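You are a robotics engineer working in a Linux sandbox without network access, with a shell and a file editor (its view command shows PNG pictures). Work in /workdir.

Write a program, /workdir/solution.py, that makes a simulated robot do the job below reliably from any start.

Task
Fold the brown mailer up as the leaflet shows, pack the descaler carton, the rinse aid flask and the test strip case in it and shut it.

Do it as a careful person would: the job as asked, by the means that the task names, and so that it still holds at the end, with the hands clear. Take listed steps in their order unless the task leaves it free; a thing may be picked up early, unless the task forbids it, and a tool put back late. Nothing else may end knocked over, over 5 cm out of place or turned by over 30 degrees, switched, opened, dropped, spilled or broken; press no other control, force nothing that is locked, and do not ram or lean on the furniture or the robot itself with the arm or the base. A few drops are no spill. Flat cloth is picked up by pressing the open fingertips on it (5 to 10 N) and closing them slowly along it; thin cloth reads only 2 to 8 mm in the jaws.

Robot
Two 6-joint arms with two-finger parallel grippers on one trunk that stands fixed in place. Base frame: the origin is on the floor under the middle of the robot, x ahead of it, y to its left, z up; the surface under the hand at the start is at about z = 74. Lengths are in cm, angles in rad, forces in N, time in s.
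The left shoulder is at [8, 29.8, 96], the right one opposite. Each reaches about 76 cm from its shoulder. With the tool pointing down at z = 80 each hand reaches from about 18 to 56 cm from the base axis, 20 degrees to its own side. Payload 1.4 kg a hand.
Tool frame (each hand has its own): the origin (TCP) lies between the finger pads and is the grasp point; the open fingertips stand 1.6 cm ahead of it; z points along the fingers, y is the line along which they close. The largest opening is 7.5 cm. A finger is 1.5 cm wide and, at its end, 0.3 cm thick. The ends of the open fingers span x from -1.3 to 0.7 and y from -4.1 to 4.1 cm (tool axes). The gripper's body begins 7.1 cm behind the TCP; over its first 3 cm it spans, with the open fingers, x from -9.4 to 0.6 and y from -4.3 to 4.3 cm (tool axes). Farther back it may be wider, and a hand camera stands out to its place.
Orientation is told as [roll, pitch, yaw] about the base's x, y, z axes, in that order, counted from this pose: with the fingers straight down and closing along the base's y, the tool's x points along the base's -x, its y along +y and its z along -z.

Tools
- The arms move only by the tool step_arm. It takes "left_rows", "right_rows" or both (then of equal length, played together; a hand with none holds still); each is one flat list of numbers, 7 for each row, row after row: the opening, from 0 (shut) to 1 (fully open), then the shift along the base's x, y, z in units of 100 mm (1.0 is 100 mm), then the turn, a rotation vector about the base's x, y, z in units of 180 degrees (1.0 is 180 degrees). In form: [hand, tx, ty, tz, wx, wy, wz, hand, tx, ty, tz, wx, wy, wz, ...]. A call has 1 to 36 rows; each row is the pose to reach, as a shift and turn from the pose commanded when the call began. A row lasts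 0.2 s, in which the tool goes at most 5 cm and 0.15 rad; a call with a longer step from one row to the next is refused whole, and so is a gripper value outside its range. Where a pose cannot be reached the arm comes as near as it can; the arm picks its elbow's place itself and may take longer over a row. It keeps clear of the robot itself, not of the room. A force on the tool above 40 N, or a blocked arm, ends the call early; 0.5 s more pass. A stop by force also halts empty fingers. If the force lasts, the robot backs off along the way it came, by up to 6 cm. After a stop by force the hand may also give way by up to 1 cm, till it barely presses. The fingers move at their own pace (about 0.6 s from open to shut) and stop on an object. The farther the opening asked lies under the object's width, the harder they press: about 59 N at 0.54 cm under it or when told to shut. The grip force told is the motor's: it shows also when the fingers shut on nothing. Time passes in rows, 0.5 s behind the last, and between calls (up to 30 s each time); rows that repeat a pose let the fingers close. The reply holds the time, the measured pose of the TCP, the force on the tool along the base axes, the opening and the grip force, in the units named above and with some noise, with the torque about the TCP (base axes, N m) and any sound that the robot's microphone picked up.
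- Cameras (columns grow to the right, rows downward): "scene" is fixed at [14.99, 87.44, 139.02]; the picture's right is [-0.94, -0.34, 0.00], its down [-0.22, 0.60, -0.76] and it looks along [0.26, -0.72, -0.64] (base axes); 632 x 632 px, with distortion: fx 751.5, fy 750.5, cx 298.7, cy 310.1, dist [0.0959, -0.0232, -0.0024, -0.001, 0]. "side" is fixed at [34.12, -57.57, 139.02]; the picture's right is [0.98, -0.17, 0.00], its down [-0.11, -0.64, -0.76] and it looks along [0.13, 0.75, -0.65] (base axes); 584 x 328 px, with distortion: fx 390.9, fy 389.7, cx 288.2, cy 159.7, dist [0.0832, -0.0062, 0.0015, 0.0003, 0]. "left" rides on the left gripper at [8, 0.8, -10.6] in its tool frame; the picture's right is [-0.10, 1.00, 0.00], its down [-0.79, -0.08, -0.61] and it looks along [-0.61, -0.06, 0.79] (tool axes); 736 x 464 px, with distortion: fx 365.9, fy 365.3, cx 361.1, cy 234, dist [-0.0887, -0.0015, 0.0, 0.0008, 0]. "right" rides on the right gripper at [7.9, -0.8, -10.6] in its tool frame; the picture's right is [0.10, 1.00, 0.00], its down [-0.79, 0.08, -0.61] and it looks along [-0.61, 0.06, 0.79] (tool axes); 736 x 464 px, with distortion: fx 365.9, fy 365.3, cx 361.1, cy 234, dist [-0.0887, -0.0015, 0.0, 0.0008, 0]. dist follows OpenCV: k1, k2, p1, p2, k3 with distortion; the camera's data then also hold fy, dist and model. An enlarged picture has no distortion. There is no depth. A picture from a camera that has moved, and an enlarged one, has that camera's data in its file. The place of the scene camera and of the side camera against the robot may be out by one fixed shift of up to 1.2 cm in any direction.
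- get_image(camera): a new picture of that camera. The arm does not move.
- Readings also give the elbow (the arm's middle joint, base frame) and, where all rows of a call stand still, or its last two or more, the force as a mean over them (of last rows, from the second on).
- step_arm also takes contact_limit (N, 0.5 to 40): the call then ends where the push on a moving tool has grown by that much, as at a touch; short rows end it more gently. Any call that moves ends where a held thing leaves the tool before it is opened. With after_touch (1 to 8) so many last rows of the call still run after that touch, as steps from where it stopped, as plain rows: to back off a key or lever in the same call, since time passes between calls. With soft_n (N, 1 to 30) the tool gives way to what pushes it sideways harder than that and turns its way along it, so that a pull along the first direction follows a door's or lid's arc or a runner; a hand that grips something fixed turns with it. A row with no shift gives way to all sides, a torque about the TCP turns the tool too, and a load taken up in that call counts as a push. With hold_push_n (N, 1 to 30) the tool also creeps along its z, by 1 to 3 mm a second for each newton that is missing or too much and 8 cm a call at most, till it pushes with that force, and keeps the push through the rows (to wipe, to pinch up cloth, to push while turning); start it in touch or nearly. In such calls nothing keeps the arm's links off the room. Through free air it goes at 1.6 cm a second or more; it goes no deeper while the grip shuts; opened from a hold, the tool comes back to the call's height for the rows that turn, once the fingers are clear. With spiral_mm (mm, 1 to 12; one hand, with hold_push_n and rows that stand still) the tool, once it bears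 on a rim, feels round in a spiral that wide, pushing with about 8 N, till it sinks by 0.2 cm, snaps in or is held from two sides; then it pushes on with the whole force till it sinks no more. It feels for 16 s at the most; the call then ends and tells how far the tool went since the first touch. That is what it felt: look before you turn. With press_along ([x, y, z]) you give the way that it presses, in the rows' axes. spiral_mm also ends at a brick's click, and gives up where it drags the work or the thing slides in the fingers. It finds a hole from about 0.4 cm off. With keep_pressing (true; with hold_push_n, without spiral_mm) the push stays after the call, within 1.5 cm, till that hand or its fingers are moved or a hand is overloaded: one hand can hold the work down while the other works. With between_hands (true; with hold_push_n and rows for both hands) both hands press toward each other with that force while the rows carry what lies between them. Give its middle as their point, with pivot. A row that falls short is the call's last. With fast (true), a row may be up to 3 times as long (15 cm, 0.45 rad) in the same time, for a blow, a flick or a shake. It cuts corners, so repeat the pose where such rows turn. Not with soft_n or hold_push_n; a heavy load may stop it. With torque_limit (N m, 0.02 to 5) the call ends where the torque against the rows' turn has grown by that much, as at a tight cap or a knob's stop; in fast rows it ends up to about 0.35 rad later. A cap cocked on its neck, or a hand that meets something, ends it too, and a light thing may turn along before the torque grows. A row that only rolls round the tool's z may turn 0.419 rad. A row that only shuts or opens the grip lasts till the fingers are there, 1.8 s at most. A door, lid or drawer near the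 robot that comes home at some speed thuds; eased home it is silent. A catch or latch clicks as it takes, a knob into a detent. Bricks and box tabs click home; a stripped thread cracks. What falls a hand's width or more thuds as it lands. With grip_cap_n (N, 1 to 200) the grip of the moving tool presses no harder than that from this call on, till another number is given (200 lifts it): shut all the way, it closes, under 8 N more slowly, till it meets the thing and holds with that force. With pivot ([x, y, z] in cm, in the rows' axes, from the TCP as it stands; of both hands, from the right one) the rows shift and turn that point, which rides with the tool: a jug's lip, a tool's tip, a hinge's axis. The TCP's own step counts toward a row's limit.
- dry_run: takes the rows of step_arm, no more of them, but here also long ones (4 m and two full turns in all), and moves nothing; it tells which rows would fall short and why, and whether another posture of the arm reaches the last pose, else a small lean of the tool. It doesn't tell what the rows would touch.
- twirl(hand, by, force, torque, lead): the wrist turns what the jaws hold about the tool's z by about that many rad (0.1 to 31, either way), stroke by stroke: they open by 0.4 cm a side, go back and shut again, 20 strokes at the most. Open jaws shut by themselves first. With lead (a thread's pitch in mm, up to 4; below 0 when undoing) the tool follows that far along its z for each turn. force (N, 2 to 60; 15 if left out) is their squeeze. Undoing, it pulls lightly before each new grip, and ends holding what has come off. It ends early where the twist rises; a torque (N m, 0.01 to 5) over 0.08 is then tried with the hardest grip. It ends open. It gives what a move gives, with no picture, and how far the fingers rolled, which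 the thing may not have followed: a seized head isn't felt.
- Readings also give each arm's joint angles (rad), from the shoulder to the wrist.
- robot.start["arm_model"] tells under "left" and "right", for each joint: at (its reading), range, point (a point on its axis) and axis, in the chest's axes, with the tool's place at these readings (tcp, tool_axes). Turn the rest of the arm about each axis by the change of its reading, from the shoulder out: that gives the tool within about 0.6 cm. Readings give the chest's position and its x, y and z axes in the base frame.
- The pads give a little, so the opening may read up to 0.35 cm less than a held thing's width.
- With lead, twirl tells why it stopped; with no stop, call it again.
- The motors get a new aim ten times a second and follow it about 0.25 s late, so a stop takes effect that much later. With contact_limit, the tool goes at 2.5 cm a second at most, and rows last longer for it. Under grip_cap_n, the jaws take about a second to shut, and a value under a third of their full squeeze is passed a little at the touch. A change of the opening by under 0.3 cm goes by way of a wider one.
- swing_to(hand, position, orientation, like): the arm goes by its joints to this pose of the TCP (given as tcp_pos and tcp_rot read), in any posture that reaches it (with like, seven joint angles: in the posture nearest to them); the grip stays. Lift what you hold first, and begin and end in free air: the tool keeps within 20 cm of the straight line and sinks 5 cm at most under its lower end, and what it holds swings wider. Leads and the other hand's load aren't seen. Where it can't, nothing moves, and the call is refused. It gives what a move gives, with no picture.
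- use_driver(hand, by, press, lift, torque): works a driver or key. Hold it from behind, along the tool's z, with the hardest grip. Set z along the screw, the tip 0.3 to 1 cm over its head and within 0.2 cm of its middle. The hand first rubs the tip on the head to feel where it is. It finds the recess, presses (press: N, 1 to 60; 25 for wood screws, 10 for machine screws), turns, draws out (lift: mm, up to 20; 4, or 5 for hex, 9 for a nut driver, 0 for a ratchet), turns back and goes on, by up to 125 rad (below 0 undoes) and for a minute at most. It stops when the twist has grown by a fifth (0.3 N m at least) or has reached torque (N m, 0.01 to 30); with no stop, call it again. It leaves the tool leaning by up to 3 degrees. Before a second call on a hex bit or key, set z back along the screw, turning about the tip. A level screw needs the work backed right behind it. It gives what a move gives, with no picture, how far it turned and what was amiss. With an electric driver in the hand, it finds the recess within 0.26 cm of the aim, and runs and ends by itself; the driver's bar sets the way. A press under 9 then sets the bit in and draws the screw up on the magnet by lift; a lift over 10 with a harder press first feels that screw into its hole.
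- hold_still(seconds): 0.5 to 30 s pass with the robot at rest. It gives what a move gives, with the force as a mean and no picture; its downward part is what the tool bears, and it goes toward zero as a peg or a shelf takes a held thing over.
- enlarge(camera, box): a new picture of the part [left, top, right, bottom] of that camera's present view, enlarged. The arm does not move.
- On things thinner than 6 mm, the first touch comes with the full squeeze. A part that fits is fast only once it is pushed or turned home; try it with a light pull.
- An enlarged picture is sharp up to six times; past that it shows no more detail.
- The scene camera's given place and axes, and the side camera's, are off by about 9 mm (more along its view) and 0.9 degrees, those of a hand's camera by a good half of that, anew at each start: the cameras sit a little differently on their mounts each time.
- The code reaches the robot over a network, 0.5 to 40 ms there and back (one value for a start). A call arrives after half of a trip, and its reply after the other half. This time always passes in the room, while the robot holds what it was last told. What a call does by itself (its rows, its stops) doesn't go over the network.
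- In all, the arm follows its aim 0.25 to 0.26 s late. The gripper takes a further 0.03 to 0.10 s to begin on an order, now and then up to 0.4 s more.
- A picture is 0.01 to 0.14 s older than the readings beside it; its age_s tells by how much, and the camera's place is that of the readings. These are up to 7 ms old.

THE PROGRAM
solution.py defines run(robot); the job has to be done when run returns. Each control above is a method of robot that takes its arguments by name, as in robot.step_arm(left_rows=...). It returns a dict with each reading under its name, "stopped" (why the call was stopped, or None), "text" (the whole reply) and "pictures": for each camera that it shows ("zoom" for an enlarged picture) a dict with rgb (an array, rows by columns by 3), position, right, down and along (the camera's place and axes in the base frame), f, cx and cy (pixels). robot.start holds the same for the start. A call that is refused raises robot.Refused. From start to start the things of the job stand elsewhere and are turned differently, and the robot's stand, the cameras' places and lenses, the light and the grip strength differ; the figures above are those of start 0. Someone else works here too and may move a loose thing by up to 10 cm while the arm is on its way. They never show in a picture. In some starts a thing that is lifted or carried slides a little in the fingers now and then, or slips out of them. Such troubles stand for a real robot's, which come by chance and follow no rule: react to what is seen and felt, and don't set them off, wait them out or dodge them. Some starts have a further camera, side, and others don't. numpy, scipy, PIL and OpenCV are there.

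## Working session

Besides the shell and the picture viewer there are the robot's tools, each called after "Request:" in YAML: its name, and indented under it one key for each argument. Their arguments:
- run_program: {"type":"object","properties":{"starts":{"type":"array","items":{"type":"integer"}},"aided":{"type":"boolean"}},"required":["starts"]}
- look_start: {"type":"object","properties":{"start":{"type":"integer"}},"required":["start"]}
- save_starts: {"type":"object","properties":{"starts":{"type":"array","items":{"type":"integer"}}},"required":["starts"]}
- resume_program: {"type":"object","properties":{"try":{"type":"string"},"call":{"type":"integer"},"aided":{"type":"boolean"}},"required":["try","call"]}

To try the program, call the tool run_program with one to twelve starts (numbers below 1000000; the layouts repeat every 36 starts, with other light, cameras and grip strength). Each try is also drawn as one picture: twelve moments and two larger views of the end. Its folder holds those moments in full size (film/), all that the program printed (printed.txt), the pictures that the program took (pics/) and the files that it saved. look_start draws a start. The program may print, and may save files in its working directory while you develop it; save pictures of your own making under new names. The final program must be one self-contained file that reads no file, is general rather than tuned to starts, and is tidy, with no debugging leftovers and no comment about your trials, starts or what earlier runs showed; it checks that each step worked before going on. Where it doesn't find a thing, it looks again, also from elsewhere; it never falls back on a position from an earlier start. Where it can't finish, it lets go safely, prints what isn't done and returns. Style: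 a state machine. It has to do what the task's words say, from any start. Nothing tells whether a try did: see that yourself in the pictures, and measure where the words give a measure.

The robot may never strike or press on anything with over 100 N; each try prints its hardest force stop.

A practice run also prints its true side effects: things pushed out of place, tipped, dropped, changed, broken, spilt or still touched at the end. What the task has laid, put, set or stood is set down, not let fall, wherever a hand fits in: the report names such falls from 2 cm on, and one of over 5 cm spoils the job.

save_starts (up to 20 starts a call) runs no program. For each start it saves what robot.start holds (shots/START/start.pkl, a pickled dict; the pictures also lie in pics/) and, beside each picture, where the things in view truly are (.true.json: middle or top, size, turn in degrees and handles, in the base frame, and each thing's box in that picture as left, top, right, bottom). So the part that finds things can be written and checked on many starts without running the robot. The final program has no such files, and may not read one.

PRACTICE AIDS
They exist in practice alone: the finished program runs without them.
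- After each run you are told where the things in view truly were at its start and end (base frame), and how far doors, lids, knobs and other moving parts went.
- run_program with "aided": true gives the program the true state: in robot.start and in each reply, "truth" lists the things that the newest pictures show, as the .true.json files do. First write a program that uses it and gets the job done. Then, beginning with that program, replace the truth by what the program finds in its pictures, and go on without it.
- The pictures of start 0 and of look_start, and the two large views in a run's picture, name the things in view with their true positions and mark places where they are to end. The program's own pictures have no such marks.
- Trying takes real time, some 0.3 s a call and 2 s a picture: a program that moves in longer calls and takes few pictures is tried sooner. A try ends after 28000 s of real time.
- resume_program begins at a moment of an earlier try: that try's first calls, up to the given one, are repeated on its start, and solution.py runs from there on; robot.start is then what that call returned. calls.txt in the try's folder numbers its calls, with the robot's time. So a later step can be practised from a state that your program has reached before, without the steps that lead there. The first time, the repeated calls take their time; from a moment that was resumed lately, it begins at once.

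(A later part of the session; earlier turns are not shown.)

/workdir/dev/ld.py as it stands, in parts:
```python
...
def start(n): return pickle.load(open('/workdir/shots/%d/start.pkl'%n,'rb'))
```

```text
truly, parts that move: brown mailer tuck flap turns from 90 (shut) to 0 (open) degrees: -0 at the start, -0 to 114.6 on the way, 81.8 at the end; brown mailer lid turns from 90 (shut) to 0 (open) degrees: -0 at the start, -134.1 to 97.1 on the way, 97.1 at the end; brown mailer right lid wing turns from 90 (shut) to 0 (open) degrees: 0 at the start, 0 to 172 on the way, 96.7 at the end; brown mailer left lid wing turns from 90 (shut) to 0 (open) degrees: 0 at the start, 0 to 172 on the way, 101.7 at the end; brown mailer left inner wall turns from 90 (shut) to 0 (open) degrees: 0 at the start, 0 to 109.5 on the way, 95.9 at the end; brown mailer left back ear turns from 90 (shut) to 0 (open) degrees: 0 at the start, -20.4 to 148.8 on the way, 89.4 at the end; brown mailer left wall top turns from 90 (shut) to 0 (open) degrees: 0 at the start, -1.2 to 98.8 on the way, 83.4 at the end; brown mailer back wall turns from 90 (shut) to 0 (open) degrees: -0 at the start, -0.1 to 143.9 on the way, 85.4 at the end
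The mailer is packed and shut.

start 159: the program ran to its end; ended at 925 s after 505 calls; force stops 0; side effects: none; picture: runs/101_start159/film.png
truly, at the start (base frame, cm): brown mailer middle [44.8, 8.7, 74.1], turned -59.0 degrees; descaler carton middle [31.8, -27.2, 74.9], turned -57.0 degrees; brown mailer inside top [45.1, 8.9, 74.3], turned -59.0 degrees; rinse aid flask middle [34.3, 36.8, 75.0], turned -159.0 degrees; test strip case middle [43.7, -24.7, 74.8], turned -29.0 degrees; brown mailer right front ear middle [43.4, -6.0, 74.1], turned to -0.0 degrees (shut 90.0, open 0.0); brown mailer front wall middle [37.2, 4.2, 74.1], turned to 0.0 degrees (shut 90.0, open 0.0); brown mailer left front ear middle [31.2, 14.5, 74.1], turned to -0.0 degrees (shut 90.0, open 0.0); brown mailer right outer wall middle [51.6, -2.7, 74.1], turned to -0.0 degrees (shut 90.0, open 0.0); brown mailer right wall top middle [53.5, -6.0, 74.1], turned to 0.0 degrees (shut 90.0, open 0.0); brown mailer right inner wall middle [55.4, -9.2, 74.1], turned to 0.0 degrees (shut 90.0, open 0.0); brown mailer left outer wall middle [38.0, 20.2, 74.1], turned to -0.0 degrees (shut 90.0, open 0.0); brown mailer left wall top middle [36.1, 23.4, 74.1], turned to 0.0 degrees (shut 90.0, open 0.0); brown mailer left inner wall middle [34.2, 26.6, 74.1], turned to 0.0 degrees (shut 90.0, open 0.0); brown mailer right back ear middle [58.3, 2.9, 74.1], turned to 0.0 degrees (shut 90.0, open 0.0); brown mailer left back ear middle [46.2, 23.4, 74.1], turned to 0.0 degrees (shut 90.0, open 0.0)
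truly, at the end (base frame, cm): brown mailer middle [38.6, 9.4, 74.1], turned -9.0 degrees; descaler carton middle [38.9, 9.7, 75.2], turned 170.0 degrees; brown mailer inside top [38.6, 9.8, 74.3], turned -9.0 degrees; rinse aid flask middle [37.8, 10.1, 77.1], turned 171.0 degrees; brown mailer left wall top middle [29.2, 10.8, 81.1], turned to 81.3 degrees (shut 90.0, open 0.0); brown mailer left back ear middle [29.6, 13.8, 77.5], turned to 89.5 degrees (shut 90.0, open 0.0); brown mailer left lid wing middle [30.5, 11.0, 78.3], turned to 100.4 degrees (shut 90.0, open 0.0); brown mailer lid middle [38.6, 9.6, 80.8], turned to 93.1 degrees (shut 90.0, open 0.0); brown mailer left inner wall middle [29.5, 10.8, 77.8], turned to 98.0 degrees (shut 90.0, open 0.0); brown mailer left outer wall middle [28.8, 10.9, 77.6], turned to 89.6 degrees (shut 90.0, open 0.0); brown mailer back wall middle [39.4, 14.8, 77.6], turned to 89.4 degrees (shut 90.0, open 0.0); brown mailer left front ear middle [28.7, 7.6, 77.6], turned to 89.5 degrees (shut 90.0, open 0.0); brown mailer right wall top middle [48.0, 7.9, 81.1], turned to 84.0 degrees (shut 90.0, open 0.0); brown mailer tuck flap middle [37.8, 4.4, 77.5], turned to 86.3 degrees (shut 90.0, open 0.0); brown mailer front wall middle [37.7, 3.8, 77.6], turned to 85.2 degrees (shut 90.0, open 0.0); brown mailer right lid wing middle [47.0, 8.5, 78.3], turned to 96.2 degrees (shut 90.0, open 0.0)
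truly, parts that move: brown mailer right front ear turns from 90 (shut) to 0 (open) degrees: -0 at the start, -23 to 155.2 on the way, 89.5 at the end; brown mailer front wall turns from 90 (shut) to 0 (open) degrees: 0 at the start, 0 to 144.9 on the way, 85.2 at the end; brown mailer left front ear turns from 90 (shut) to 0 (open) degrees: -0 at the start, -23 to 154.9 on the way, 89.5 at the end; brown mailer right outer wall turns from 90 (shut) to 0 (open) degrees: -0 at the start, -1.3 to 90.4 on the way, 89.6 at the end; brown mailer right wall top turns from 90 (shut) to 0 (open) degrees: 0 at the start, -0.9 to 99.8 on the way, 84 at the end; brown mailer right inner wall turns from 90 (shut) to 0 (open) degrees: 0 at the start, 0 to 112.3 on the way, 95.4 at the end; brown mailer left outer wall turns from 90 (shut) to 0 (open) degrees: -0 at the start, -3.6 to 90.4 on the way, 89.6 at the end; brown mailer left wall top turns from 90 (shut) to 0 (open) degrees: 0 at the start, -0.8 to 98.4 on the way, 81.3 at the end
The mailer is packed and shut.
```

```bash
cd /workdir; cmp solution.py keep_101.py && echo same; F=""; for s in 152 159; do F="$F $(ls runs/101_start$s/pics/*.png | tail -17 | head -8)"; done; sim/run dev/mont.py 4 470 view/m152.png $F; grep -n "def pack" -A48 src/i_job.py; grep -n "def set_down" -A22 src/i_job.py
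```

```text
same
436:    def pack(self, name):
437-        """Lays an item in the box, on those that are there already."""
438-        floor = CARD + sum(ITEMS[each][0][2] for each in self.packed)
439-        plans = plan_packing(name, self.items[name], self.mailer, floor)
440-        if not plans:
441-            return ('shift', name) if self.visits['pack', name] > 1 else None
442-        (_, hand, move, _), (_, _, laying, _) = plans[0]
443-        self.pick(name, hand, move)
444-        self.go_over(hand, {'over': laying['beside'] + laying['over']}, self.mailer.frame)
445-        self.check_load(name, hand)
446-        self.do(hand, laying['over'], step=2, hold=1, free=True)
447-        self.settle(hand)
448-        self.check_load(name, hand)
449-        self.do(hand, laying['down'], step=0.6, hold=1, free=True)
450-        self.set_down(hand)
451-        if shows_inside(self.view(hand), name, self.mailer.frame):
452-            self.packed.append(name)
453-
454-    def expect_lid(self, lid, tuck):
455-        wall = self.mailer['back']
456-        self.expect({'lid': lid - wall, 'tuck': tuck}, *({'lid': lid - wall, 'tuck': tuck} for lid, tuck in LID_SHAPES))
457-
458-    def begin_at_lid(self, make, what):
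459-        """Begins a move of the left hand that fits the lid as the last look shows it; returns its lean and the move."""
460-        lean, move = plan_lid(self.mailer, make, what)
461-        self.approach('left', move)
462-        move = make(self.mailer['back'], self.mailer.lid, self.mailer['tuck'], lean)
463-        self.descend('left', move)
464-        return lean, move
465-
466-    def crease_tuck(self):
467-        """Bends the tuck flap, so that a fingertip can get behind it."""
468-        _, move = self.begin_at_lid(tuck_creasing, 'bend the tuck flap')
469-        self.shut_on('left', move['shut'])
470-        self.expect_lid(16, 64)
471-        self.do('left', move['fold'], step=1.2, swing=7.4)
472-        self.wait(8)
473-        self.do('left', move['back'], step=1.2, swing=7.4)
474-        self.let_go('left', move['leave'])
475-
476-    def tuck_in(self):
477-        """Pinches the tuck flap against the wings, swings it inside the front wall, and presses the lid shut."""
478-        if self.mailer.lid < LID_LIES:
479-            self.hold('right', wall_gripping(1, -2.3, 4.9, 42, 7))
480-        lean, move = self.begin_at_lid(partial(corner_pinching, radius=self.pinch_radius), 'pinch the lid')
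481-        self.expect_lid(88, 66)
482-        self.arm['left'].cap = PINCH
483-        self.follow('left', move['fold'])
484-        if norm(self.error('left')) > 1.5:
389:    def set_down(self, hand):
390-        """Lowers what the jaws hold till it bears on something, and lets go."""
391-        while self.width(hand) > 1 and self.goal(hand).place[2] > TABLE + 1.3:
392-            if self.bearing(hand) or self.error(hand)[2] < -0.35:
393-                break
394-            self.play({hand: [self.goal(hand).raised(-0.4)]})
395-        pose = self.goal(hand).raised(max(0, -self.error(hand)[2])).opened(min(FULL_WIDTH, self.width(hand) + 0.9))
396-        self.laden = None
397-        self.releases.pop(hand, None)
398-        try:
399-            self.play({hand: [pose] * 4 + [pose.raised(max(7, TABLE + 11.5 - pose.place[2]))]}, step=1.5)
400-        finally:
401-            self.arm[hand].cap = FULL_GRIP
402-
403-    def room_beside(self, name):
404-        """For each cell, how far it lies from the other items."""
405-        return room_map([item_rim(other, frame) for other, frame in self.items.items() if other != name])
406-
407-    def shift(self, name):
408-        """Puts an item where it is out of the way and can be packed from."""
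409-        frame, room = self.items[name], self.needed_room()
410-        grips = plan_picking(name, frame, self.mailer)
411-        if not grips:
```

View /workdir/view/m152.png

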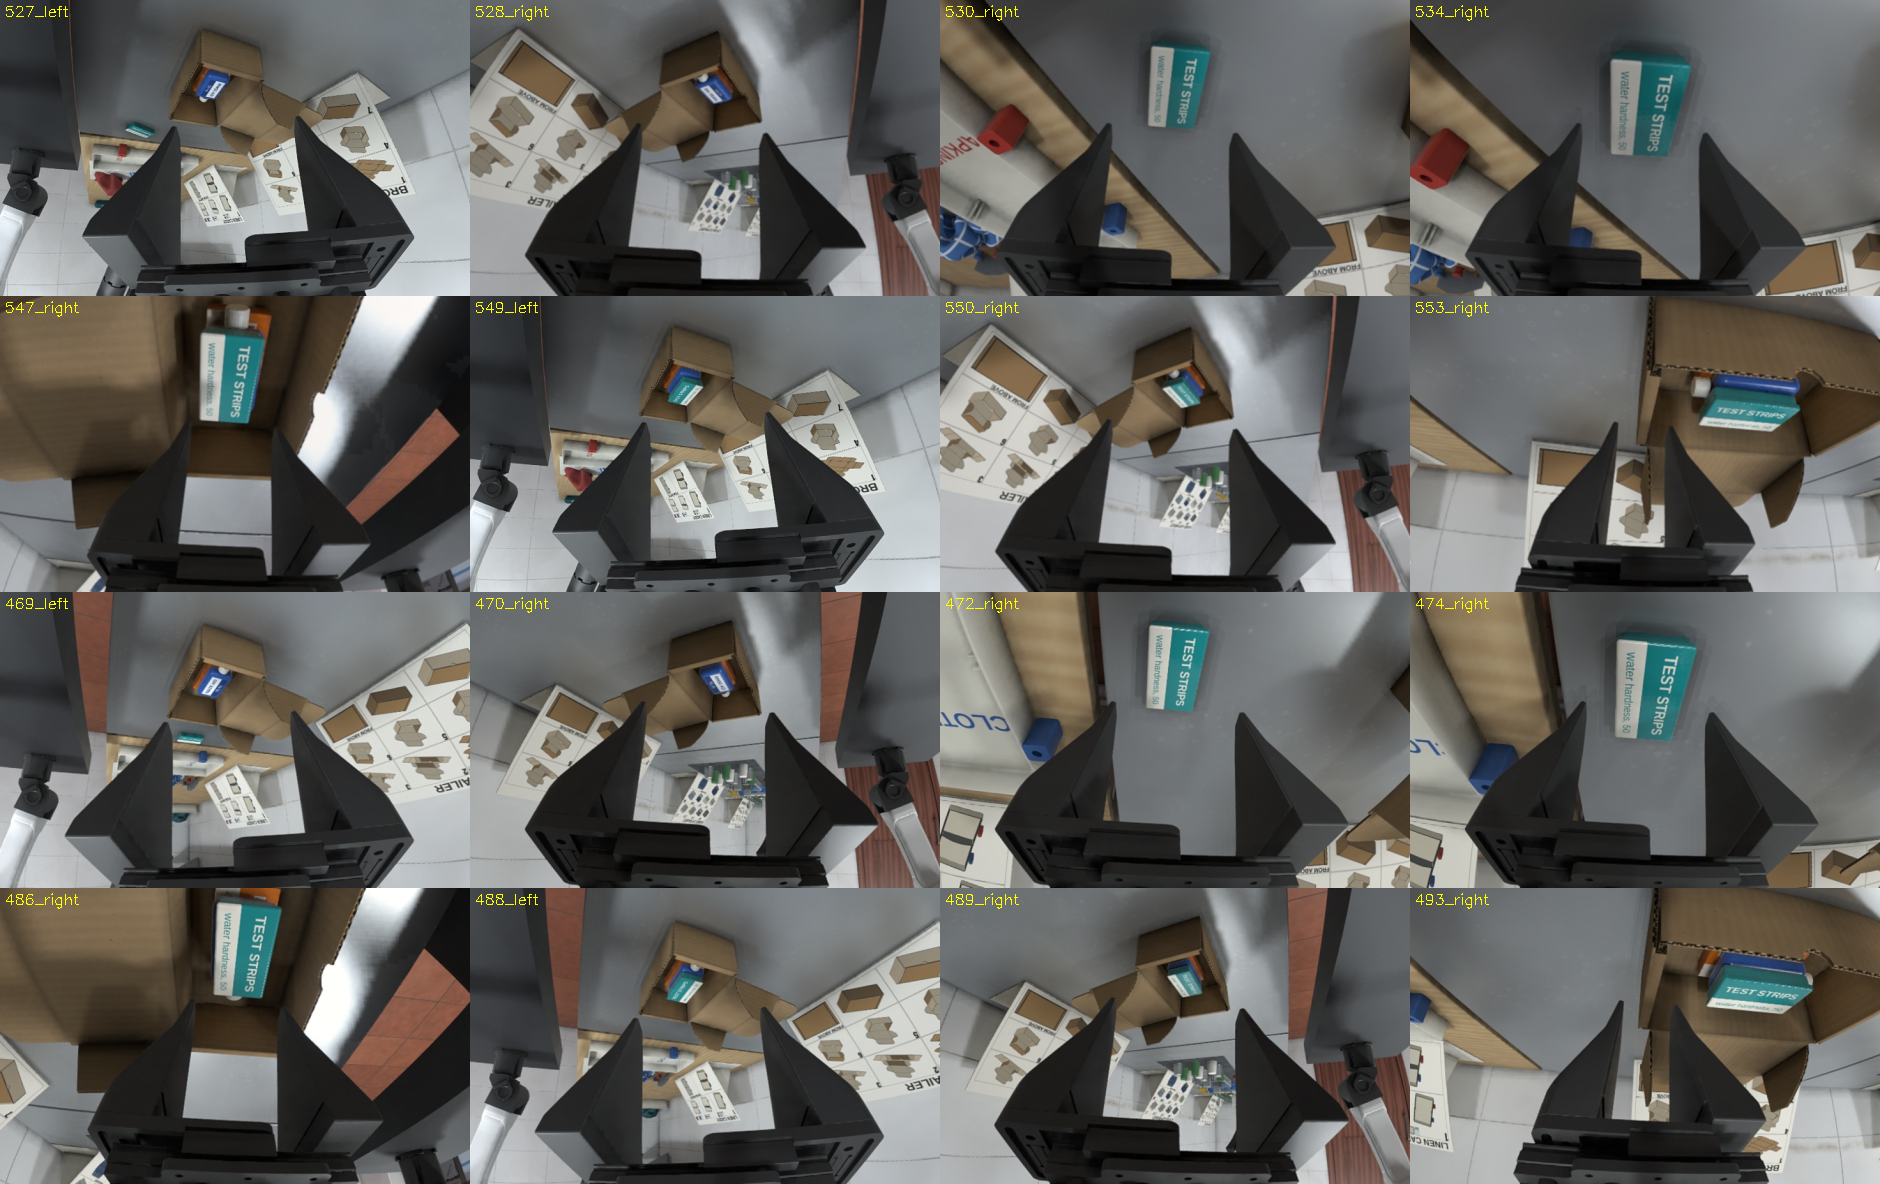

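```bash
cd /workdir && cmp solution.py keep_101.py && echo same && python3 -m py_compile solution.py && wc -l solution.py && grep -nE "open\(|truth|np\.load|pickle|imwrite|\.save\(|start [0-9]+|trial" solution.py | head -20; sed -n 1,40p solution.py; ls -t | head -20
```

```text
same
2574 solution.py
676:                trial = best.copy()
677:                trial[i] += sign * size * steps[i]
678:                value = score(trial)
680:                    best, top = trial, value
736:        trials = np.tile(self.change, (len(angles), 1))
737:        trials[:, self.CREASES + INDEX[name]] = angles - self.guess[name]
738:        scores = [self.full_score(trial) for trial in trials]
740:            self.change = trials[np.argmax(scores)]
"""Folds the flat mailer, packs the three items and shuts the lid.

The program is a state machine (class Job).  Each state looks at the mailer with
a hand camera, does one fold, looks again and names the state that comes next.

Lengths are in cm, forces in N, torques in N m.  Joint angles are in rad, all
other angles in degrees.  The mailer's own frame has its origin on the table under
the middle of the base panel, x toward the right wall and y toward the lid.
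"""
import re
from collections import Counter, namedtuple
from functools import partial
from itertools import product, takewhile

import cv2
import numpy as np
from scipy.optimize import least_squares
from scipy.spatial.distance import cdist
from scipy.spatial.transform import Rotation

# ------------------------------------------------------------------ geometry

DEG = np.pi / 180
TABLE = 74.0
X, Y, Z = np.eye(3)
DOWN = np.diag([-1.0, 1.0, -1.0])


class Setback(Exception):
    """A step did not go as planned; the state machine looks again and carries on."""


def vec(*values):
    return np.array(values, float)


def norm(v):
    return float(np.linalg.norm(v))


__pycache__
view
runs
keep_101.py
solution.py
dev
keep_093.py
src
keep_085.py
keep_081.py
sim
data
shots
pics
start0
```

```bash
cd /workdir && ls -t runs | head -14; echo; for d in $(ls -t runs | head -12); do echo "== $d"; cat runs/$d/printed.txt 2>/dev/null | head -20; done; echo
```

```text
101_start149
101_start157
101_start155
101_start154
101_start152
101_start151
101_start158
101_start150
101_start148
101_start153
101_start159
101_start156
100_start136
099_start136

== 101_start149
pack descaler carton: an arm was stopped
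shift rinse aid flask: an arm was stopped
The mailer is packed and shut.
== 101_start157
shift descaler carton: the descaler carton lies elsewhere now
shift descaler carton: an arm was stopped
The mailer is packed and shut.
== 101_start155
pack rinse aid flask: an arm was stopped
pack rinse aid flask: an arm was stopped
The mailer is packed and shut.
== 101_start154
The mailer is packed and shut.
== 101_start152
crank: an arm was stopped
The mailer is packed and shut.
== 101_start151
crank: an arm was stopped
The mailer is packed and shut.
== 101_start158
The mailer is packed and shut.
== 101_start150
pack test strip case: the test strip case is not in the jaws
pack test strip case: the test strip case lies elsewhere now
The mailer is packed and shut.
== 101_start148
The mailer is packed and shut.
== 101_start153
shift descaler carton: an arm was stopped
The mailer is packed and shut.
== 101_start159
The mailer is packed and shut.
== 101_start156
The mailer is packed and shut.
```

```bash
cd /workdir && d=$(ls -t runs | head -1); ls runs/$d; head -5 runs/$d/calls.txt | cut -c1-300; grep -n -i "stopped" solution.py | head -40
```

```text
calls.txt
film
film.png
pics
printed.txt
solution.py
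1 0.8 s swing_to
2 1.5 s swing_to
3 1.5 s get_image
4 1.6 s get_image
5 1.7 s get_image
1016:# The poses in which each arm has been stopped; other ways are tried first from then on.
1151:            done = self.after_stop(rows) if self.reading['stopped'] or 'out of reach' in self.reading['text'] else 36
1156:        stopped, slip = self.reading['stopped'], re.search(r'stopped in row (\d+).*left the tool', self.reading['text'])
1158:            for hand in HANDS if stopped else rows:
1162:            raise Setback('an arm was stopped' if stopped else 'an arm fell short')
```

```bash
cd /workdir && sed -n 1135,1175p solution.py; for s in 149 153 155 157 152 151; do echo "== $s"; grep -v -E "^[0-9]+ [0-9.]+ s [a-z_]+$" runs/101_start$s/calls.txt | cut -c1-220 | head -12; wc -l runs/101_start$s/calls.txt; done; cmp solution.py runs/101_start149/solution.py && echo identical
```

```text
        for hand in rows if free else ():
            self.arm[hand].learn(before[hand], self.read_joints(hand))

    def send(self, rows):
        """Sends orders, and takes them up again where a call ends only because something left the fingers."""
        while any(rows.values()):
            rows = subdivided({hand: self.arm[hand].told for hand in rows}, rows, 4.8, 8.3)
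            arguments = {'grip_cap_n': arm.cap for arm in map(self.arm.get, rows) if arm.cap != arm.told_cap}
            for hand, poses in rows.items():
                told = self.arm[hand].told
                arguments[hand + '_rows'] = [float(value) for pose in poses[:36] for value in (
                    min(1.0, max(0.0, pose.width / FULL_WIDTH)), *((pose.place - told.place) / 10),
                    *(turn_of(pose.axes @ told.axes.T) / 180))]
            self.call('step_arm', **arguments)
            for hand, poses in rows.items():
                self.arm[hand].told, self.arm[hand].told_cap = poses[:36][-1], self.arm[hand].cap
            done = self.after_stop(rows) if self.reading['stopped'] or 'out of reach' in self.reading['text'] else 36
            rows = {hand: poses[done:] for hand, poses in rows.items()}

    def after_stop(self, rows):
        """A stop voids both arms' orders.  Returns the number of rows that need not be sent again."""
        stopped, slip = self.reading['stopped'], re.search(r'stopped in row (\d+).*left the tool', self.reading['text'])
        if not slip or self.laden:
            for hand in HANDS if stopped else rows:
                self.restart(hand, self.arm[hand].told.width if hand not in rows else self.width(hand))
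            for hand in rows:
                MISHAPS[hand].append(self.pose(hand))
            raise Setback('an arm was stopped' if stopped else 'an arm fell short')
        done = int(slip.group(1)) - 1
        for hand, arm in self.arm.items():
            kept = arm.told, arm.goal, arm.heading, arm.bias
            self.restart(hand, rows[hand][done].width if hand in rows else arm.told.width)
            order, arm.goal, arm.heading, arm.bias = kept
            if hand not in rows and norm(arm.goal.force) > 0:
                self.send({hand: [order]})
        return done

    def settle(self, hand, tolerance=0.15):
        """Brings a free hand to its goal against the joints' friction, or just above what it touches there."""
        arm = self.arm[hand]
        for _ in range(4):
== 149
634 runs/101_start149/calls.txt
== 153
552 runs/101_start153/calls.txt
== 155
614 runs/101_start155/calls.txt
== 157
609 runs/101_start157/calls.txt
== 152
559 runs/101_start152/calls.txt
== 151
557 runs/101_start151/calls.txt
identical
```

```bash
cd /workdir && grep -n "def restart" -A16 solution.py; grep -n "laden" solution.py; for s in 149 153 155 157 152 151; do echo "== $s"; awk '{n[NR]=$1;t[NR]=$2;c[NR]=$4} END{for(i=1;i<NR-1;i++) if(c[i]=="step_arm"&&c[i+1]=="swing_to"&&c[i+2]=="swing_to") printf "%s(%ss; +%.1f,+%.1f) ", n[i], t[i], t[i+1]-t[i], t[i+2]-t[i+1]; print ""}' runs/101_start$s/calls.txt; done
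```

```text
1111:    def restart(self, hand, width):
1112-        """Orders the arm to the pose that it reads, so that its order is known again, and makes that its goal."""
1113-        arm, place, turned = self.arm[hand], self.reading[hand + '_tcp_pos'], self.reading[hand + '_tcp_rot']
1114-        arm.told = Pose(place, Rotation.from_euler('xyz', turned).as_matrix() @ DOWN, min(width, FULL_WIDTH))
1115-        self.relax(hand)
1116-        self.call('swing_to', hand=hand, position=list(place), orientation=list(turned),
1117-                  like=list(self.reading[hand + '_joint angles']))
1118-
1119-    def relax(self, hand):
1120-        """Makes the pose that the hand is in its goal, without load."""
1121-        arm = self.arm[hand]
1122-        arm.goal = pose_at(hand, np.clip(self.joints(hand), LOWER + 0.01, UPPER - 0.01), arm.told.width)
1123-        arm.heading, arm.bias = np.zeros(6), np.zeros(6)
1124-
1125-    def play(self, paths, step=2.5, swing=6.0, hold=0, free=False):
1126-        """Moves the hands along their paths; `hold` repeats the last row and `free` says that nothing is touched."""
1127-        rows = subdivided({hand: self.goal(hand) for hand in paths}, paths, step, swing)
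1077:        self.clicks, self.meetings, self.laden = 0, 0, None
1157:        if not slip or self.laden:
1904:        load = [(*(pose.place + pose.axes @ vec(x, 0, 1)), 3) for x in (-2.5, 2.5) if hand == self.laden]
2105:        if self.laden:
2106:            self.set_down(self.laden)
2426:        self.laden = hand
2443:        self.laden = None
== 149
433(855.0s; +0.7,+0.8) 481(912.7s; +0.7,+0.7) 
== 153
47(73.0s; +0.7,+0.7) 
== 155
459(828.8s; +0.7,+0.8) 485(863.1s; +0.8,+0.7) 603(1037.3s; +0.7,+0.8) 
== 157
53(86.2s; +0.8,+0.7) 
== 152
232(387.9s; +0.7,+0.8) 
== 151
243(379.9s; +0.7,+0.7) 
```

```bash
cd /workdir && cmp solution.py keep_101.py && cat > solution.py <<'EOF'
def run(robot):
    print('STOPPED:', robot.start['stopped'])
    print(robot.start['text'][:700])
EOF
```

```text
(no output)
```

Request:
resume_program:
  try: "101_start153"
  call: 47

```text
start 153: the program ran to its end; ended at 73 s after 0 calls; force stops 0; side effects: descaler carton was let fall 3 cm into its place; picture: runs/102_start153/film.png
truly, at the start (base frame, cm): brown mailer middle [46.0, 9.1, 74.1], turned -107.0 degrees; descaler carton middle [31.1, -25.0, 74.9], turned -106.0 degrees; brown mailer inside top [46.4, 8.9, 74.3], turned -107.0 degrees; rinse aid flask middle [46.9, 36.9, 75.0], turned 166.0 degrees; test strip case middle [60.1, -18.8, 74.8], turned -113.0 degrees; brown mailer right inner wall middle [39.9, -10.9, 74.2], turned to -0.0 degrees (shut 90.0, open 0.0); brown mailer right wall top middle [41.0, -7.3, 74.2], turned to -0.0 degrees (shut 90.0, open 0.0); brown mailer right front ear middle [34.2, 0.2, 74.1], turned to -0.0 degrees (shut 90.0, open 0.0); brown mailer right outer wall middle [42.1, -3.7, 74.2], turned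 to 0.0 degrees (shut 90.0, open 0.0); brown mailer front wall middle [37.5, 11.6, 74.1], turned to 0.0 degrees (shut 90.0, open 0.0); brown mailer left front ear middle [41.1, 23.0, 74.1], turned to -0.0 degrees (shut 90.0, open 0.0); brown mailer right back ear middle [50.9, -4.9, 74.1], turned to 0.0 degrees (shut 90.0, open 0.0); brown mailer left outer wall middle [49.9, 21.8, 74.1], turned to 0.0 degrees (shut 90.0, open 0.0); brown mailer left wall top middle [51.0, 25.4, 74.2], turned to -0.0 degrees (shut 90.0, open 0.0); brown mailer left inner wall middle [52.0, 29.0, 74.2], turned to -0.0 degrees (shut 90.0, open 0.0); brown mailer right lid wing middle [59.5, -6.8, 74.2], turned to 0.0 degrees (shut 90.0, open 0.0)
truly, at the end (base frame, cm): brown mailer middle [46.0, 9.1, 74.1], turned -107.0 degrees; descaler carton middle [31.0, -19.3, 74.9], turned -96.0 degrees; brown mailer inside top [46.4, 8.9, 74.3], turned -107.0 degrees; rinse aid flask middle [46.9, 36.9, 75.0], turned 166.0 degrees; test strip case middle [60.1, -18.8, 74.8], turned -113.0 degrees; brown mailer right inner wall middle [39.9, -10.9, 74.2], turned to -0.0 degrees (shut 90.0, open 0.0); brown mailer right wall top middle [41.0, -7.3, 74.2], turned to -0.0 degrees (shut 90.0, open 0.0); brown mailer right front ear middle [34.2, 0.2, 74.1], turned to -0.0 degrees (shut 90.0, open 0.0); brown mailer right outer wall middle [42.1, -3.7, 74.2], turned to 0.0 degrees (shut 90.0, open 0.0); brown mailer right back ear middle [50.9, -4.9, 74.1], turned to 0.0 degrees (shut 90.0, open 0.0); brown mailer left front ear middle [41.1, 23.0, 74.1], turned to -0.0 degrees (shut 90.0, open 0.0); brown mailer front wall middle [37.5, 11.6, 74.1], turned to 0.0 degrees (shut 90.0, open 0.0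); brown mailer right lid wing middle [59.5, -6.8, 74.2], turned to 0.0 degrees (shut 90.0, open 0.0); brown mailer left outer wall middle [49.9, 21.8, 74.1], turned to 0.0 degrees (shut 90.0, open 0.0); brown mailer left wall top middle [51.0, 25.4, 74.2], turned to -0.0 degrees (shut 90.0, open 0.0); brown mailer back wall middle [54.5, 6.5, 74.1], turned to -0.0 degrees (shut 90.0, open 0.0)
truly, parts that move: brown mailer right inner wall turns from 90 (shut) to 0 (open) degrees: -0 at the start, -0 to -0 on the way, -0 at the end; brown mailer right wall top turns from 90 (shut) to 0 (open) degrees: -0 at the start, -0 to -0 on the way, -0 at the end; brown mailer right front ear turns from 90 (shut) to 0 (open) degrees: -0 at the start, -0 to -0 on the way, -0 at the end; brown mailer right outer wall turns from 90 (shut) to 0 (open) degrees: 0 at the start, 0 to 0 on the way, 0 at the end; brown mailer front wall turns from 90 (shut) to 0 (open) degrees: 0 at the start, 0 to 0 on the way, 0 at the end; brown mailer left front ear turns from 90 (shut) to 0 (open) degrees: -0 at the start, -0 to -0 on the way, -0 at the end; brown mailer right back ear turns from 90 (shut) to 0 (open) degrees: 0 at the start, 0 to 0 on the way, 0 at the end; brown mailer left outer wall turns from 90 (shut) to 0 (open) degrees: 0 at the start, 0 to 0 on the way, 0 at the end
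STOPPED: stopped in row 5 (right hand): the held thing left the tool; the commanded pose is now the measured one
t: 73.0
left_tcp_pos: [30.86, 23.86, 100.43]
left_tcp_rot: [-0.002, -0.55, -0.632]
left_force: [0.9, 0.7, -0.3]
left_torque: [-0.02, -0.04, -0.03]
left_gripper_width: 7.49
left_gripper_force: 0.1
left_joint angles: [0.152, -0.367, 0.0, 2.068, 0.944, 1.325, -0.419]
left_elbow: [-1.37, 30.9, 120.63]
right_tcp_pos: [28.55, -13.31, 79.29]
right_tcp_rot: [-0.059, -0.059, 1.56]
right_force: [-0.3, -0.1, 0.6]
right_torque: [-0.02, -0.01, 0.01]
right_gripper_width: 2.54
right_gripper_force: 0.0
right_joint angles: [0.749, 0.335, 0.0, 2.241, 0.482, 1.569, -0.81]
right_elbow: [13.77, -22.78, 120.72]
right joints allow a turn about the tool's z of: [2.967, -1.222]
chest position: [-0.03, 0.0, 96.01]
ch
```

Request:
resume_program:
  try: "101_start157"
  call: 53

```text
start 157: the program ran to its end; ended at 86 s after 0 calls; force stops 0; side effects: none; picture: runs/103_start157/film.png
truly, at the start (base frame, cm): brown mailer middle [31.9, 0.5, 74.1], turned -106.0 degrees; descaler carton middle [33.0, -30.4, 74.9], turned 86.0 degrees; brown mailer inside top [32.2, 0.4, 74.3], turned -106.0 degrees; rinse aid flask middle [53.9, 22.6, 75.0], turned -38.0 degrees; test strip case middle [52.5, -23.0, 74.8], turned 13.0 degrees; brown mailer left outer wall middle [35.6, 13.3, 74.1], turned to -0.0 degrees (shut 90.0, open 0.0); brown mailer left front ear middle [26.9, 14.4, 74.1], turned to -0.0 degrees (shut 90.0, open 0.0); brown mailer right inner wall middle [26.0, -19.5, 74.1], turned to 0.0 degrees (shut 90.0, open 0.0); brown mailer left wall top middle [36.7, 16.9, 74.1], turned to 0.0 degrees (shut 90.0, open 0.0); brown mailer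 right wall top middle [27.0, -15.9, 74.1], turned to 0.0 degrees (shut 90.0, open 0.0); brown mailer right back ear middle [36.9, -13.4, 74.1], turned to 0.0 degrees (shut 90.0, open 0.0); brown mailer right outer wall middle [28.1, -12.3, 74.1], turned to -0.0 degrees (shut 90.0, open 0.0); brown mailer left inner wall middle [37.7, 20.5, 74.1], turned to 0.0 degrees (shut 90.0, open 0.0); brown mailer front wall middle [23.4, 3.0, 74.1], turned to 0.0 degrees (shut 90.0, open 0.0); brown mailer left back ear middle [43.6, 9.4, 74.1], turned to 0.0 degrees (shut 90.0, open 0.0); brown mailer right lid wing middle [45.5, -15.2, 74.1], turned to 0.0 degrees (shut 90.0, open 0.0)
truly, at the end (base frame, cm): brown mailer middle [31.9, 0.5, 74.1], turned -106.0 degrees; descaler carton middle [35.6, -23.2, 74.9], turned 83.0 degrees; brown mailer inside top [32.2, 0.4, 74.3], turned -106.0 degrees; rinse aid flask middle [53.9, 22.6, 75.0], turned -38.0 degrees; test strip case middle [52.5, -23.0, 74.8], turned 13.0 degrees; brown mailer right inner wall middle [26.0, -19.5, 74.1], turned to 0.0 degrees (shut 90.0, open 0.0); brown mailer right back ear middle [36.9, -13.4, 74.1], turned to 0.0 degrees (shut 90.0, open 0.0); brown mailer right wall top middle [27.0, -15.9, 74.1], turned to 0.0 degrees (shut 90.0, open 0.0); brown mailer right lid wing middle [45.5, -15.2, 74.1], turned to 0.0 degrees (shut 90.0, open 0.0); brown mailer right outer wall middle [28.1, -12.3, 74.1], turned to -0.0 degrees (shut 90.0, open 0.0); brown mailer right front ear middle [20.2, -8.5, 74.1], turned to -0.0 degrees (shut 90.0, open 0.0); brown mailer back wall middle [40.4, -2.0, 74.1], turned to -0.0 degrees (shut 90.0, open 0.0); brown mailer lid middle [48.7, -4.5, 74.1], turned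 to -0.0 degrees (shut 90.0, open 0.0); brown mailer left inner wall middle [37.7, 20.5, 74.1], turned to 0.0 degrees (shut 90.0, open 0.0); brown mailer left wall top middle [36.7, 16.9, 74.1], turned to 0.0 degrees (shut 90.0, open 0.0); brown mailer left front ear middle [26.9, 14.4, 74.1], turned to -0.0 degrees (shut 90.0, open 0.0)
truly, parts that move: brown mailer left outer wall turns from 90 (shut) to 0 (open) degrees: -0 at the start, -0 to -0 on the way, -0 at the end; brown mailer left front ear turns from 90 (shut) to 0 (open) degrees: -0 at the start, -0 to -0 on the way, -0 at the end; brown mailer right inner wall turns from 90 (shut) to 0 (open) degrees: 0 at the start, 0 to 0 on the way, 0 at the end; brown mailer left wall top turns from 90 (shut) to 0 (open) degrees: 0 at the start, 0 to 0 on the way, 0 at the end; brown mailer right wall top turns from 90 (shut) to 0 (open) degrees: 0 at the start, 0 to 0 on the way, 0 at the end; brown mailer right back ear turns from 90 (shut) to 0 (open) degrees: 0 at the start, 0 to 0 on the way, 0 at the end; brown mailer right outer wall turns from 90 (shut) to 0 (open) degrees: -0 at the start, -0 to -0 on the way, -0 at the end; brown mailer left inner wall turns from 90 (shut) to 0 (open) degrees: 0 at the start, 0 to 0 on the way, 0 at the end
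STOPPED: stopped in row 3 (right hand): the held thing left the tool; the commanded pose is now the measured one
t: 86.2
left_tcp_pos: [30.05, 23.06, 100.09]
left_tcp_rot: [0.001, -0.494, -1.241]
left_force: [0.5, 1.0, 0.3]
left_torque: [-0.03, 0.0, -0.02]
left_gripper_width: 7.49
left_gripper_force: 0.0
left_joint angles: [0.14, -0.227, 0.0, 1.946, 1.182, 1.134, -1.049]
left_elbow: [2.19, 30.6, 122.09]
right_tcp_pos: [35.44, -24.01, 79.38]
right_tcp_rot: [0.021, 0.022, 1.415]
right_force: [0.6, 0.7, 0.5]
right_torque: [-0.04, -0.03, 0.0]
right_gripper_width: 1.86
right_gripper_force: 0.1
right_joint angles: [0.337, 0.449, 0.0, 2.075, 0.648, 1.581, -1.079]
right_elbow: [18.53, -25.74, 119.76]
right joints allow a turn about the tool's z of: [3.316, -0.873]
chest position: [0.01, 0.0, 95.99]
chest axes:
```

```bash
cd /workdir && cp solution.py /tmp/stub.py && cp keep_101.py solution.py && cmp solution.py keep_101.py && echo restored
```

```text
restored
```

```bash
cd /workdir && cmp solution.py keep_101.py && cp /tmp/stub.py solution.py
```

```text
(no output)
```

Request:
resume_program:
  try: "101_start149"
  call: 481

```text
start 149: the program ran to its end; ended at 913 s after 0 calls; force stops 0; side effects: none; picture: runs/104_start149/film.png
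truly, at the start (base frame, cm): brown mailer middle [42.0, -16.5, 74.1], turned -94.0 degrees; descaler carton middle [52.0, -37.9, 74.9], turned 28.0 degrees; brown mailer inside top [42.4, -16.5, 74.3], turned -94.0 degrees; rinse aid flask middle [65.3, 17.0, 75.0], turned -40.0 degrees; test strip case middle [64.9, -38.4, 74.8], turned 87.0 degrees; brown mailer left front ear middle [34.2, -4.0, 74.1], turned to -0.0 degrees (shut 90.0, open 0.0); brown mailer left outer wall middle [43.0, -3.2, 74.1], turned to -0.0 degrees (shut 90.0, open 0.0); brown mailer left wall top middle [43.3, 0.6, 74.1], turned to 0.0 degrees (shut 90.0, open 0.0); brown mailer front wall middle [33.2, -15.8, 74.1], turned to 0.0 degrees (shut 90.0, open 0.0); brown mailer left inner wall middle [43.6, 4.3, 74.1], turned to 0.0 degrees (shut 90.0, open 0.0); brown mailer left back ear middle [51.6, -5.3, 74.1], turned to 0.0 degrees (shut 90.0, open 0.0); brown mailer right front ear middle [32.5, -27.7, 74.1], turned to -0.0 degrees (shut 90.0, open 0.0); brown mailer right inner wall middle [40.5, -37.2, 74.1], turned to 0.0 degrees (shut 90.0, open 0.0); brown mailer back wall middle [50.9, -17.1, 74.1], turned to -0.0 degrees (shut 90.0, open 0.0); brown mailer right wall top middle [40.8, -33.5, 74.1], turned to 0.0 degrees (shut 90.0, open 0.0); brown mailer right outer wall middle [41.1, -29.8, 74.1], turned to -0.0 degrees (shut 90.0, open 0.0)
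truly, at the end (base frame, cm): brown mailer middle [39.4, 0.5, 74.1], turned -94.0 degrees; descaler carton middle [39.7, 0.3, 75.2], turned 86.0 degrees; brown mailer inside top [39.8, 0.5, 74.3], turned -94.0 degrees; rinse aid flask middle [65.2, 17.0, 75.0], turned -43.0 degrees; test strip case middle [64.9, -38.4, 74.8], turned 87.0 degrees; brown mailer left lid wing middle [50.5, 7.9, 84.2], turned to 101.8 degrees (shut 90.0, open 0.0); brown mailer tuck flap middle [58.4, -0.9, 82.9], turned to 0.3 degrees (shut 90.0, open 0.0); brown mailer left back ear middle [43.2, 9.7, 77.5], turned to 89.5 degrees (shut 90.0, open 0.0); brown mailer lid middle [50.2, -0.3, 81.7], turned to -80.3 degrees (shut 90.0, open 0.0); brown mailer left wall top middle [40.1, 10.0, 81.1], turned to 81.8 degrees (shut 90.0, open 0.0); brown mailer left outer wall middle [40.1, 10.3, 77.6], turned to 89.6 degrees (shut 90.0, open 0.0); brown mailer left inner wall middle [40.1, 9.6, 77.8], turned to 97.6 degrees (shut 90.0, open 0.0); brown mailer back wall middle [44.9, 0.1, 77.6], turned to 88.0 degrees (shut 90.0, open 0.0); brown mailer right wall top middle [38.7, -9.0, 81.1], turned to 83.9 degrees (shut 90.0, open 0.0); brown mailer left front ear middle [36.9, 10.2, 77.6], turned to 89.5 degrees (shut 90.0, open 0.0); brown mailer right front ear middle [35.5, -8.7, 77.6], turned to 89.5 degrees (shut 90.0, open 0.0)
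truly, parts that move: brown mailer left front ear turns from 90 (shut) to 0 (open) degrees: -0 at the start, -19.6 to 154.8 on the way, 89.5 at the end; brown mailer left outer wall turns from 90 (shut) to 0 (open) degrees: -0 at the start, -3.8 to 90.4 on the way, 89.6 at the end; brown mailer left wall top turns from 90 (shut) to 0 (open) degrees: 0 at the start, -1.2 to 98.7 on the way, 81.8 at the end; brown mailer front wall turns from 90 (shut) to 0 (open) degrees: 0 at the start, 0 to 143.7 on the way, 86.1 at the end; brown mailer left inner wall turns from 90 (shut) to 0 (open) degrees: 0 at the start, 0 to 112.4 on the way, 97.6 at the end; brown mailer left back ear turns from 90 (shut) to 0 (open) degrees: 0 at the start, -28.1 to 150.2 on the way, 89.5 at the end; brown mailer right front ear turns from 90 (shut) to 0 (open) degrees: -0 at the start, -19.6 to 154.9 on the way, 89.5 at the end; brown mailer right inner wall turns from 90 (shut) to 0 (open) degrees: 0 at the start, 0 to 108.9 on the way, 95.5 at the end
STOPPED: stopped in row 9 (left hand): the held thing left the tool; the commanded pose is now the measured one
t: 912.7
left_tcp_pos: [60.73, 17.38, 83.22]
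left_tcp_rot: [-0.016, -0.681, -0.222]
left_force: [-4.0, 0.9, -0.6]
left_torque: [0.02, -0.05, 0.03]
left_gripper_width: 2.22
left_gripper_force: 0.0
left_joint angles: [0.222, 0.81, 0.0, 1.389, 0.262, 1.555, 0.0]
left_elbow: [26.76, 25.42, 113.95]
right_tcp_pos: [30.16, -23.63, 100.15]
right_tcp_rot: [-0.03, -0.545, 1.034]
right_force: [0.0, 0.2, 0.5]
right_torque: [0.0, -0.02, -0.02]
right_gripper_width: 7.45
right_gripper_force: 0.1
right_joint angles: [0.115, -0.325, 0.0, 2.035, 1.054, 1.168, -0.831]
right_elbow: [-0.42, -30.73, 120.92]
left joints allow a turn about the tool's z of: [1.92, -2.094]
chest position: [-0.01, -0.01, 96.0]
chest a
```

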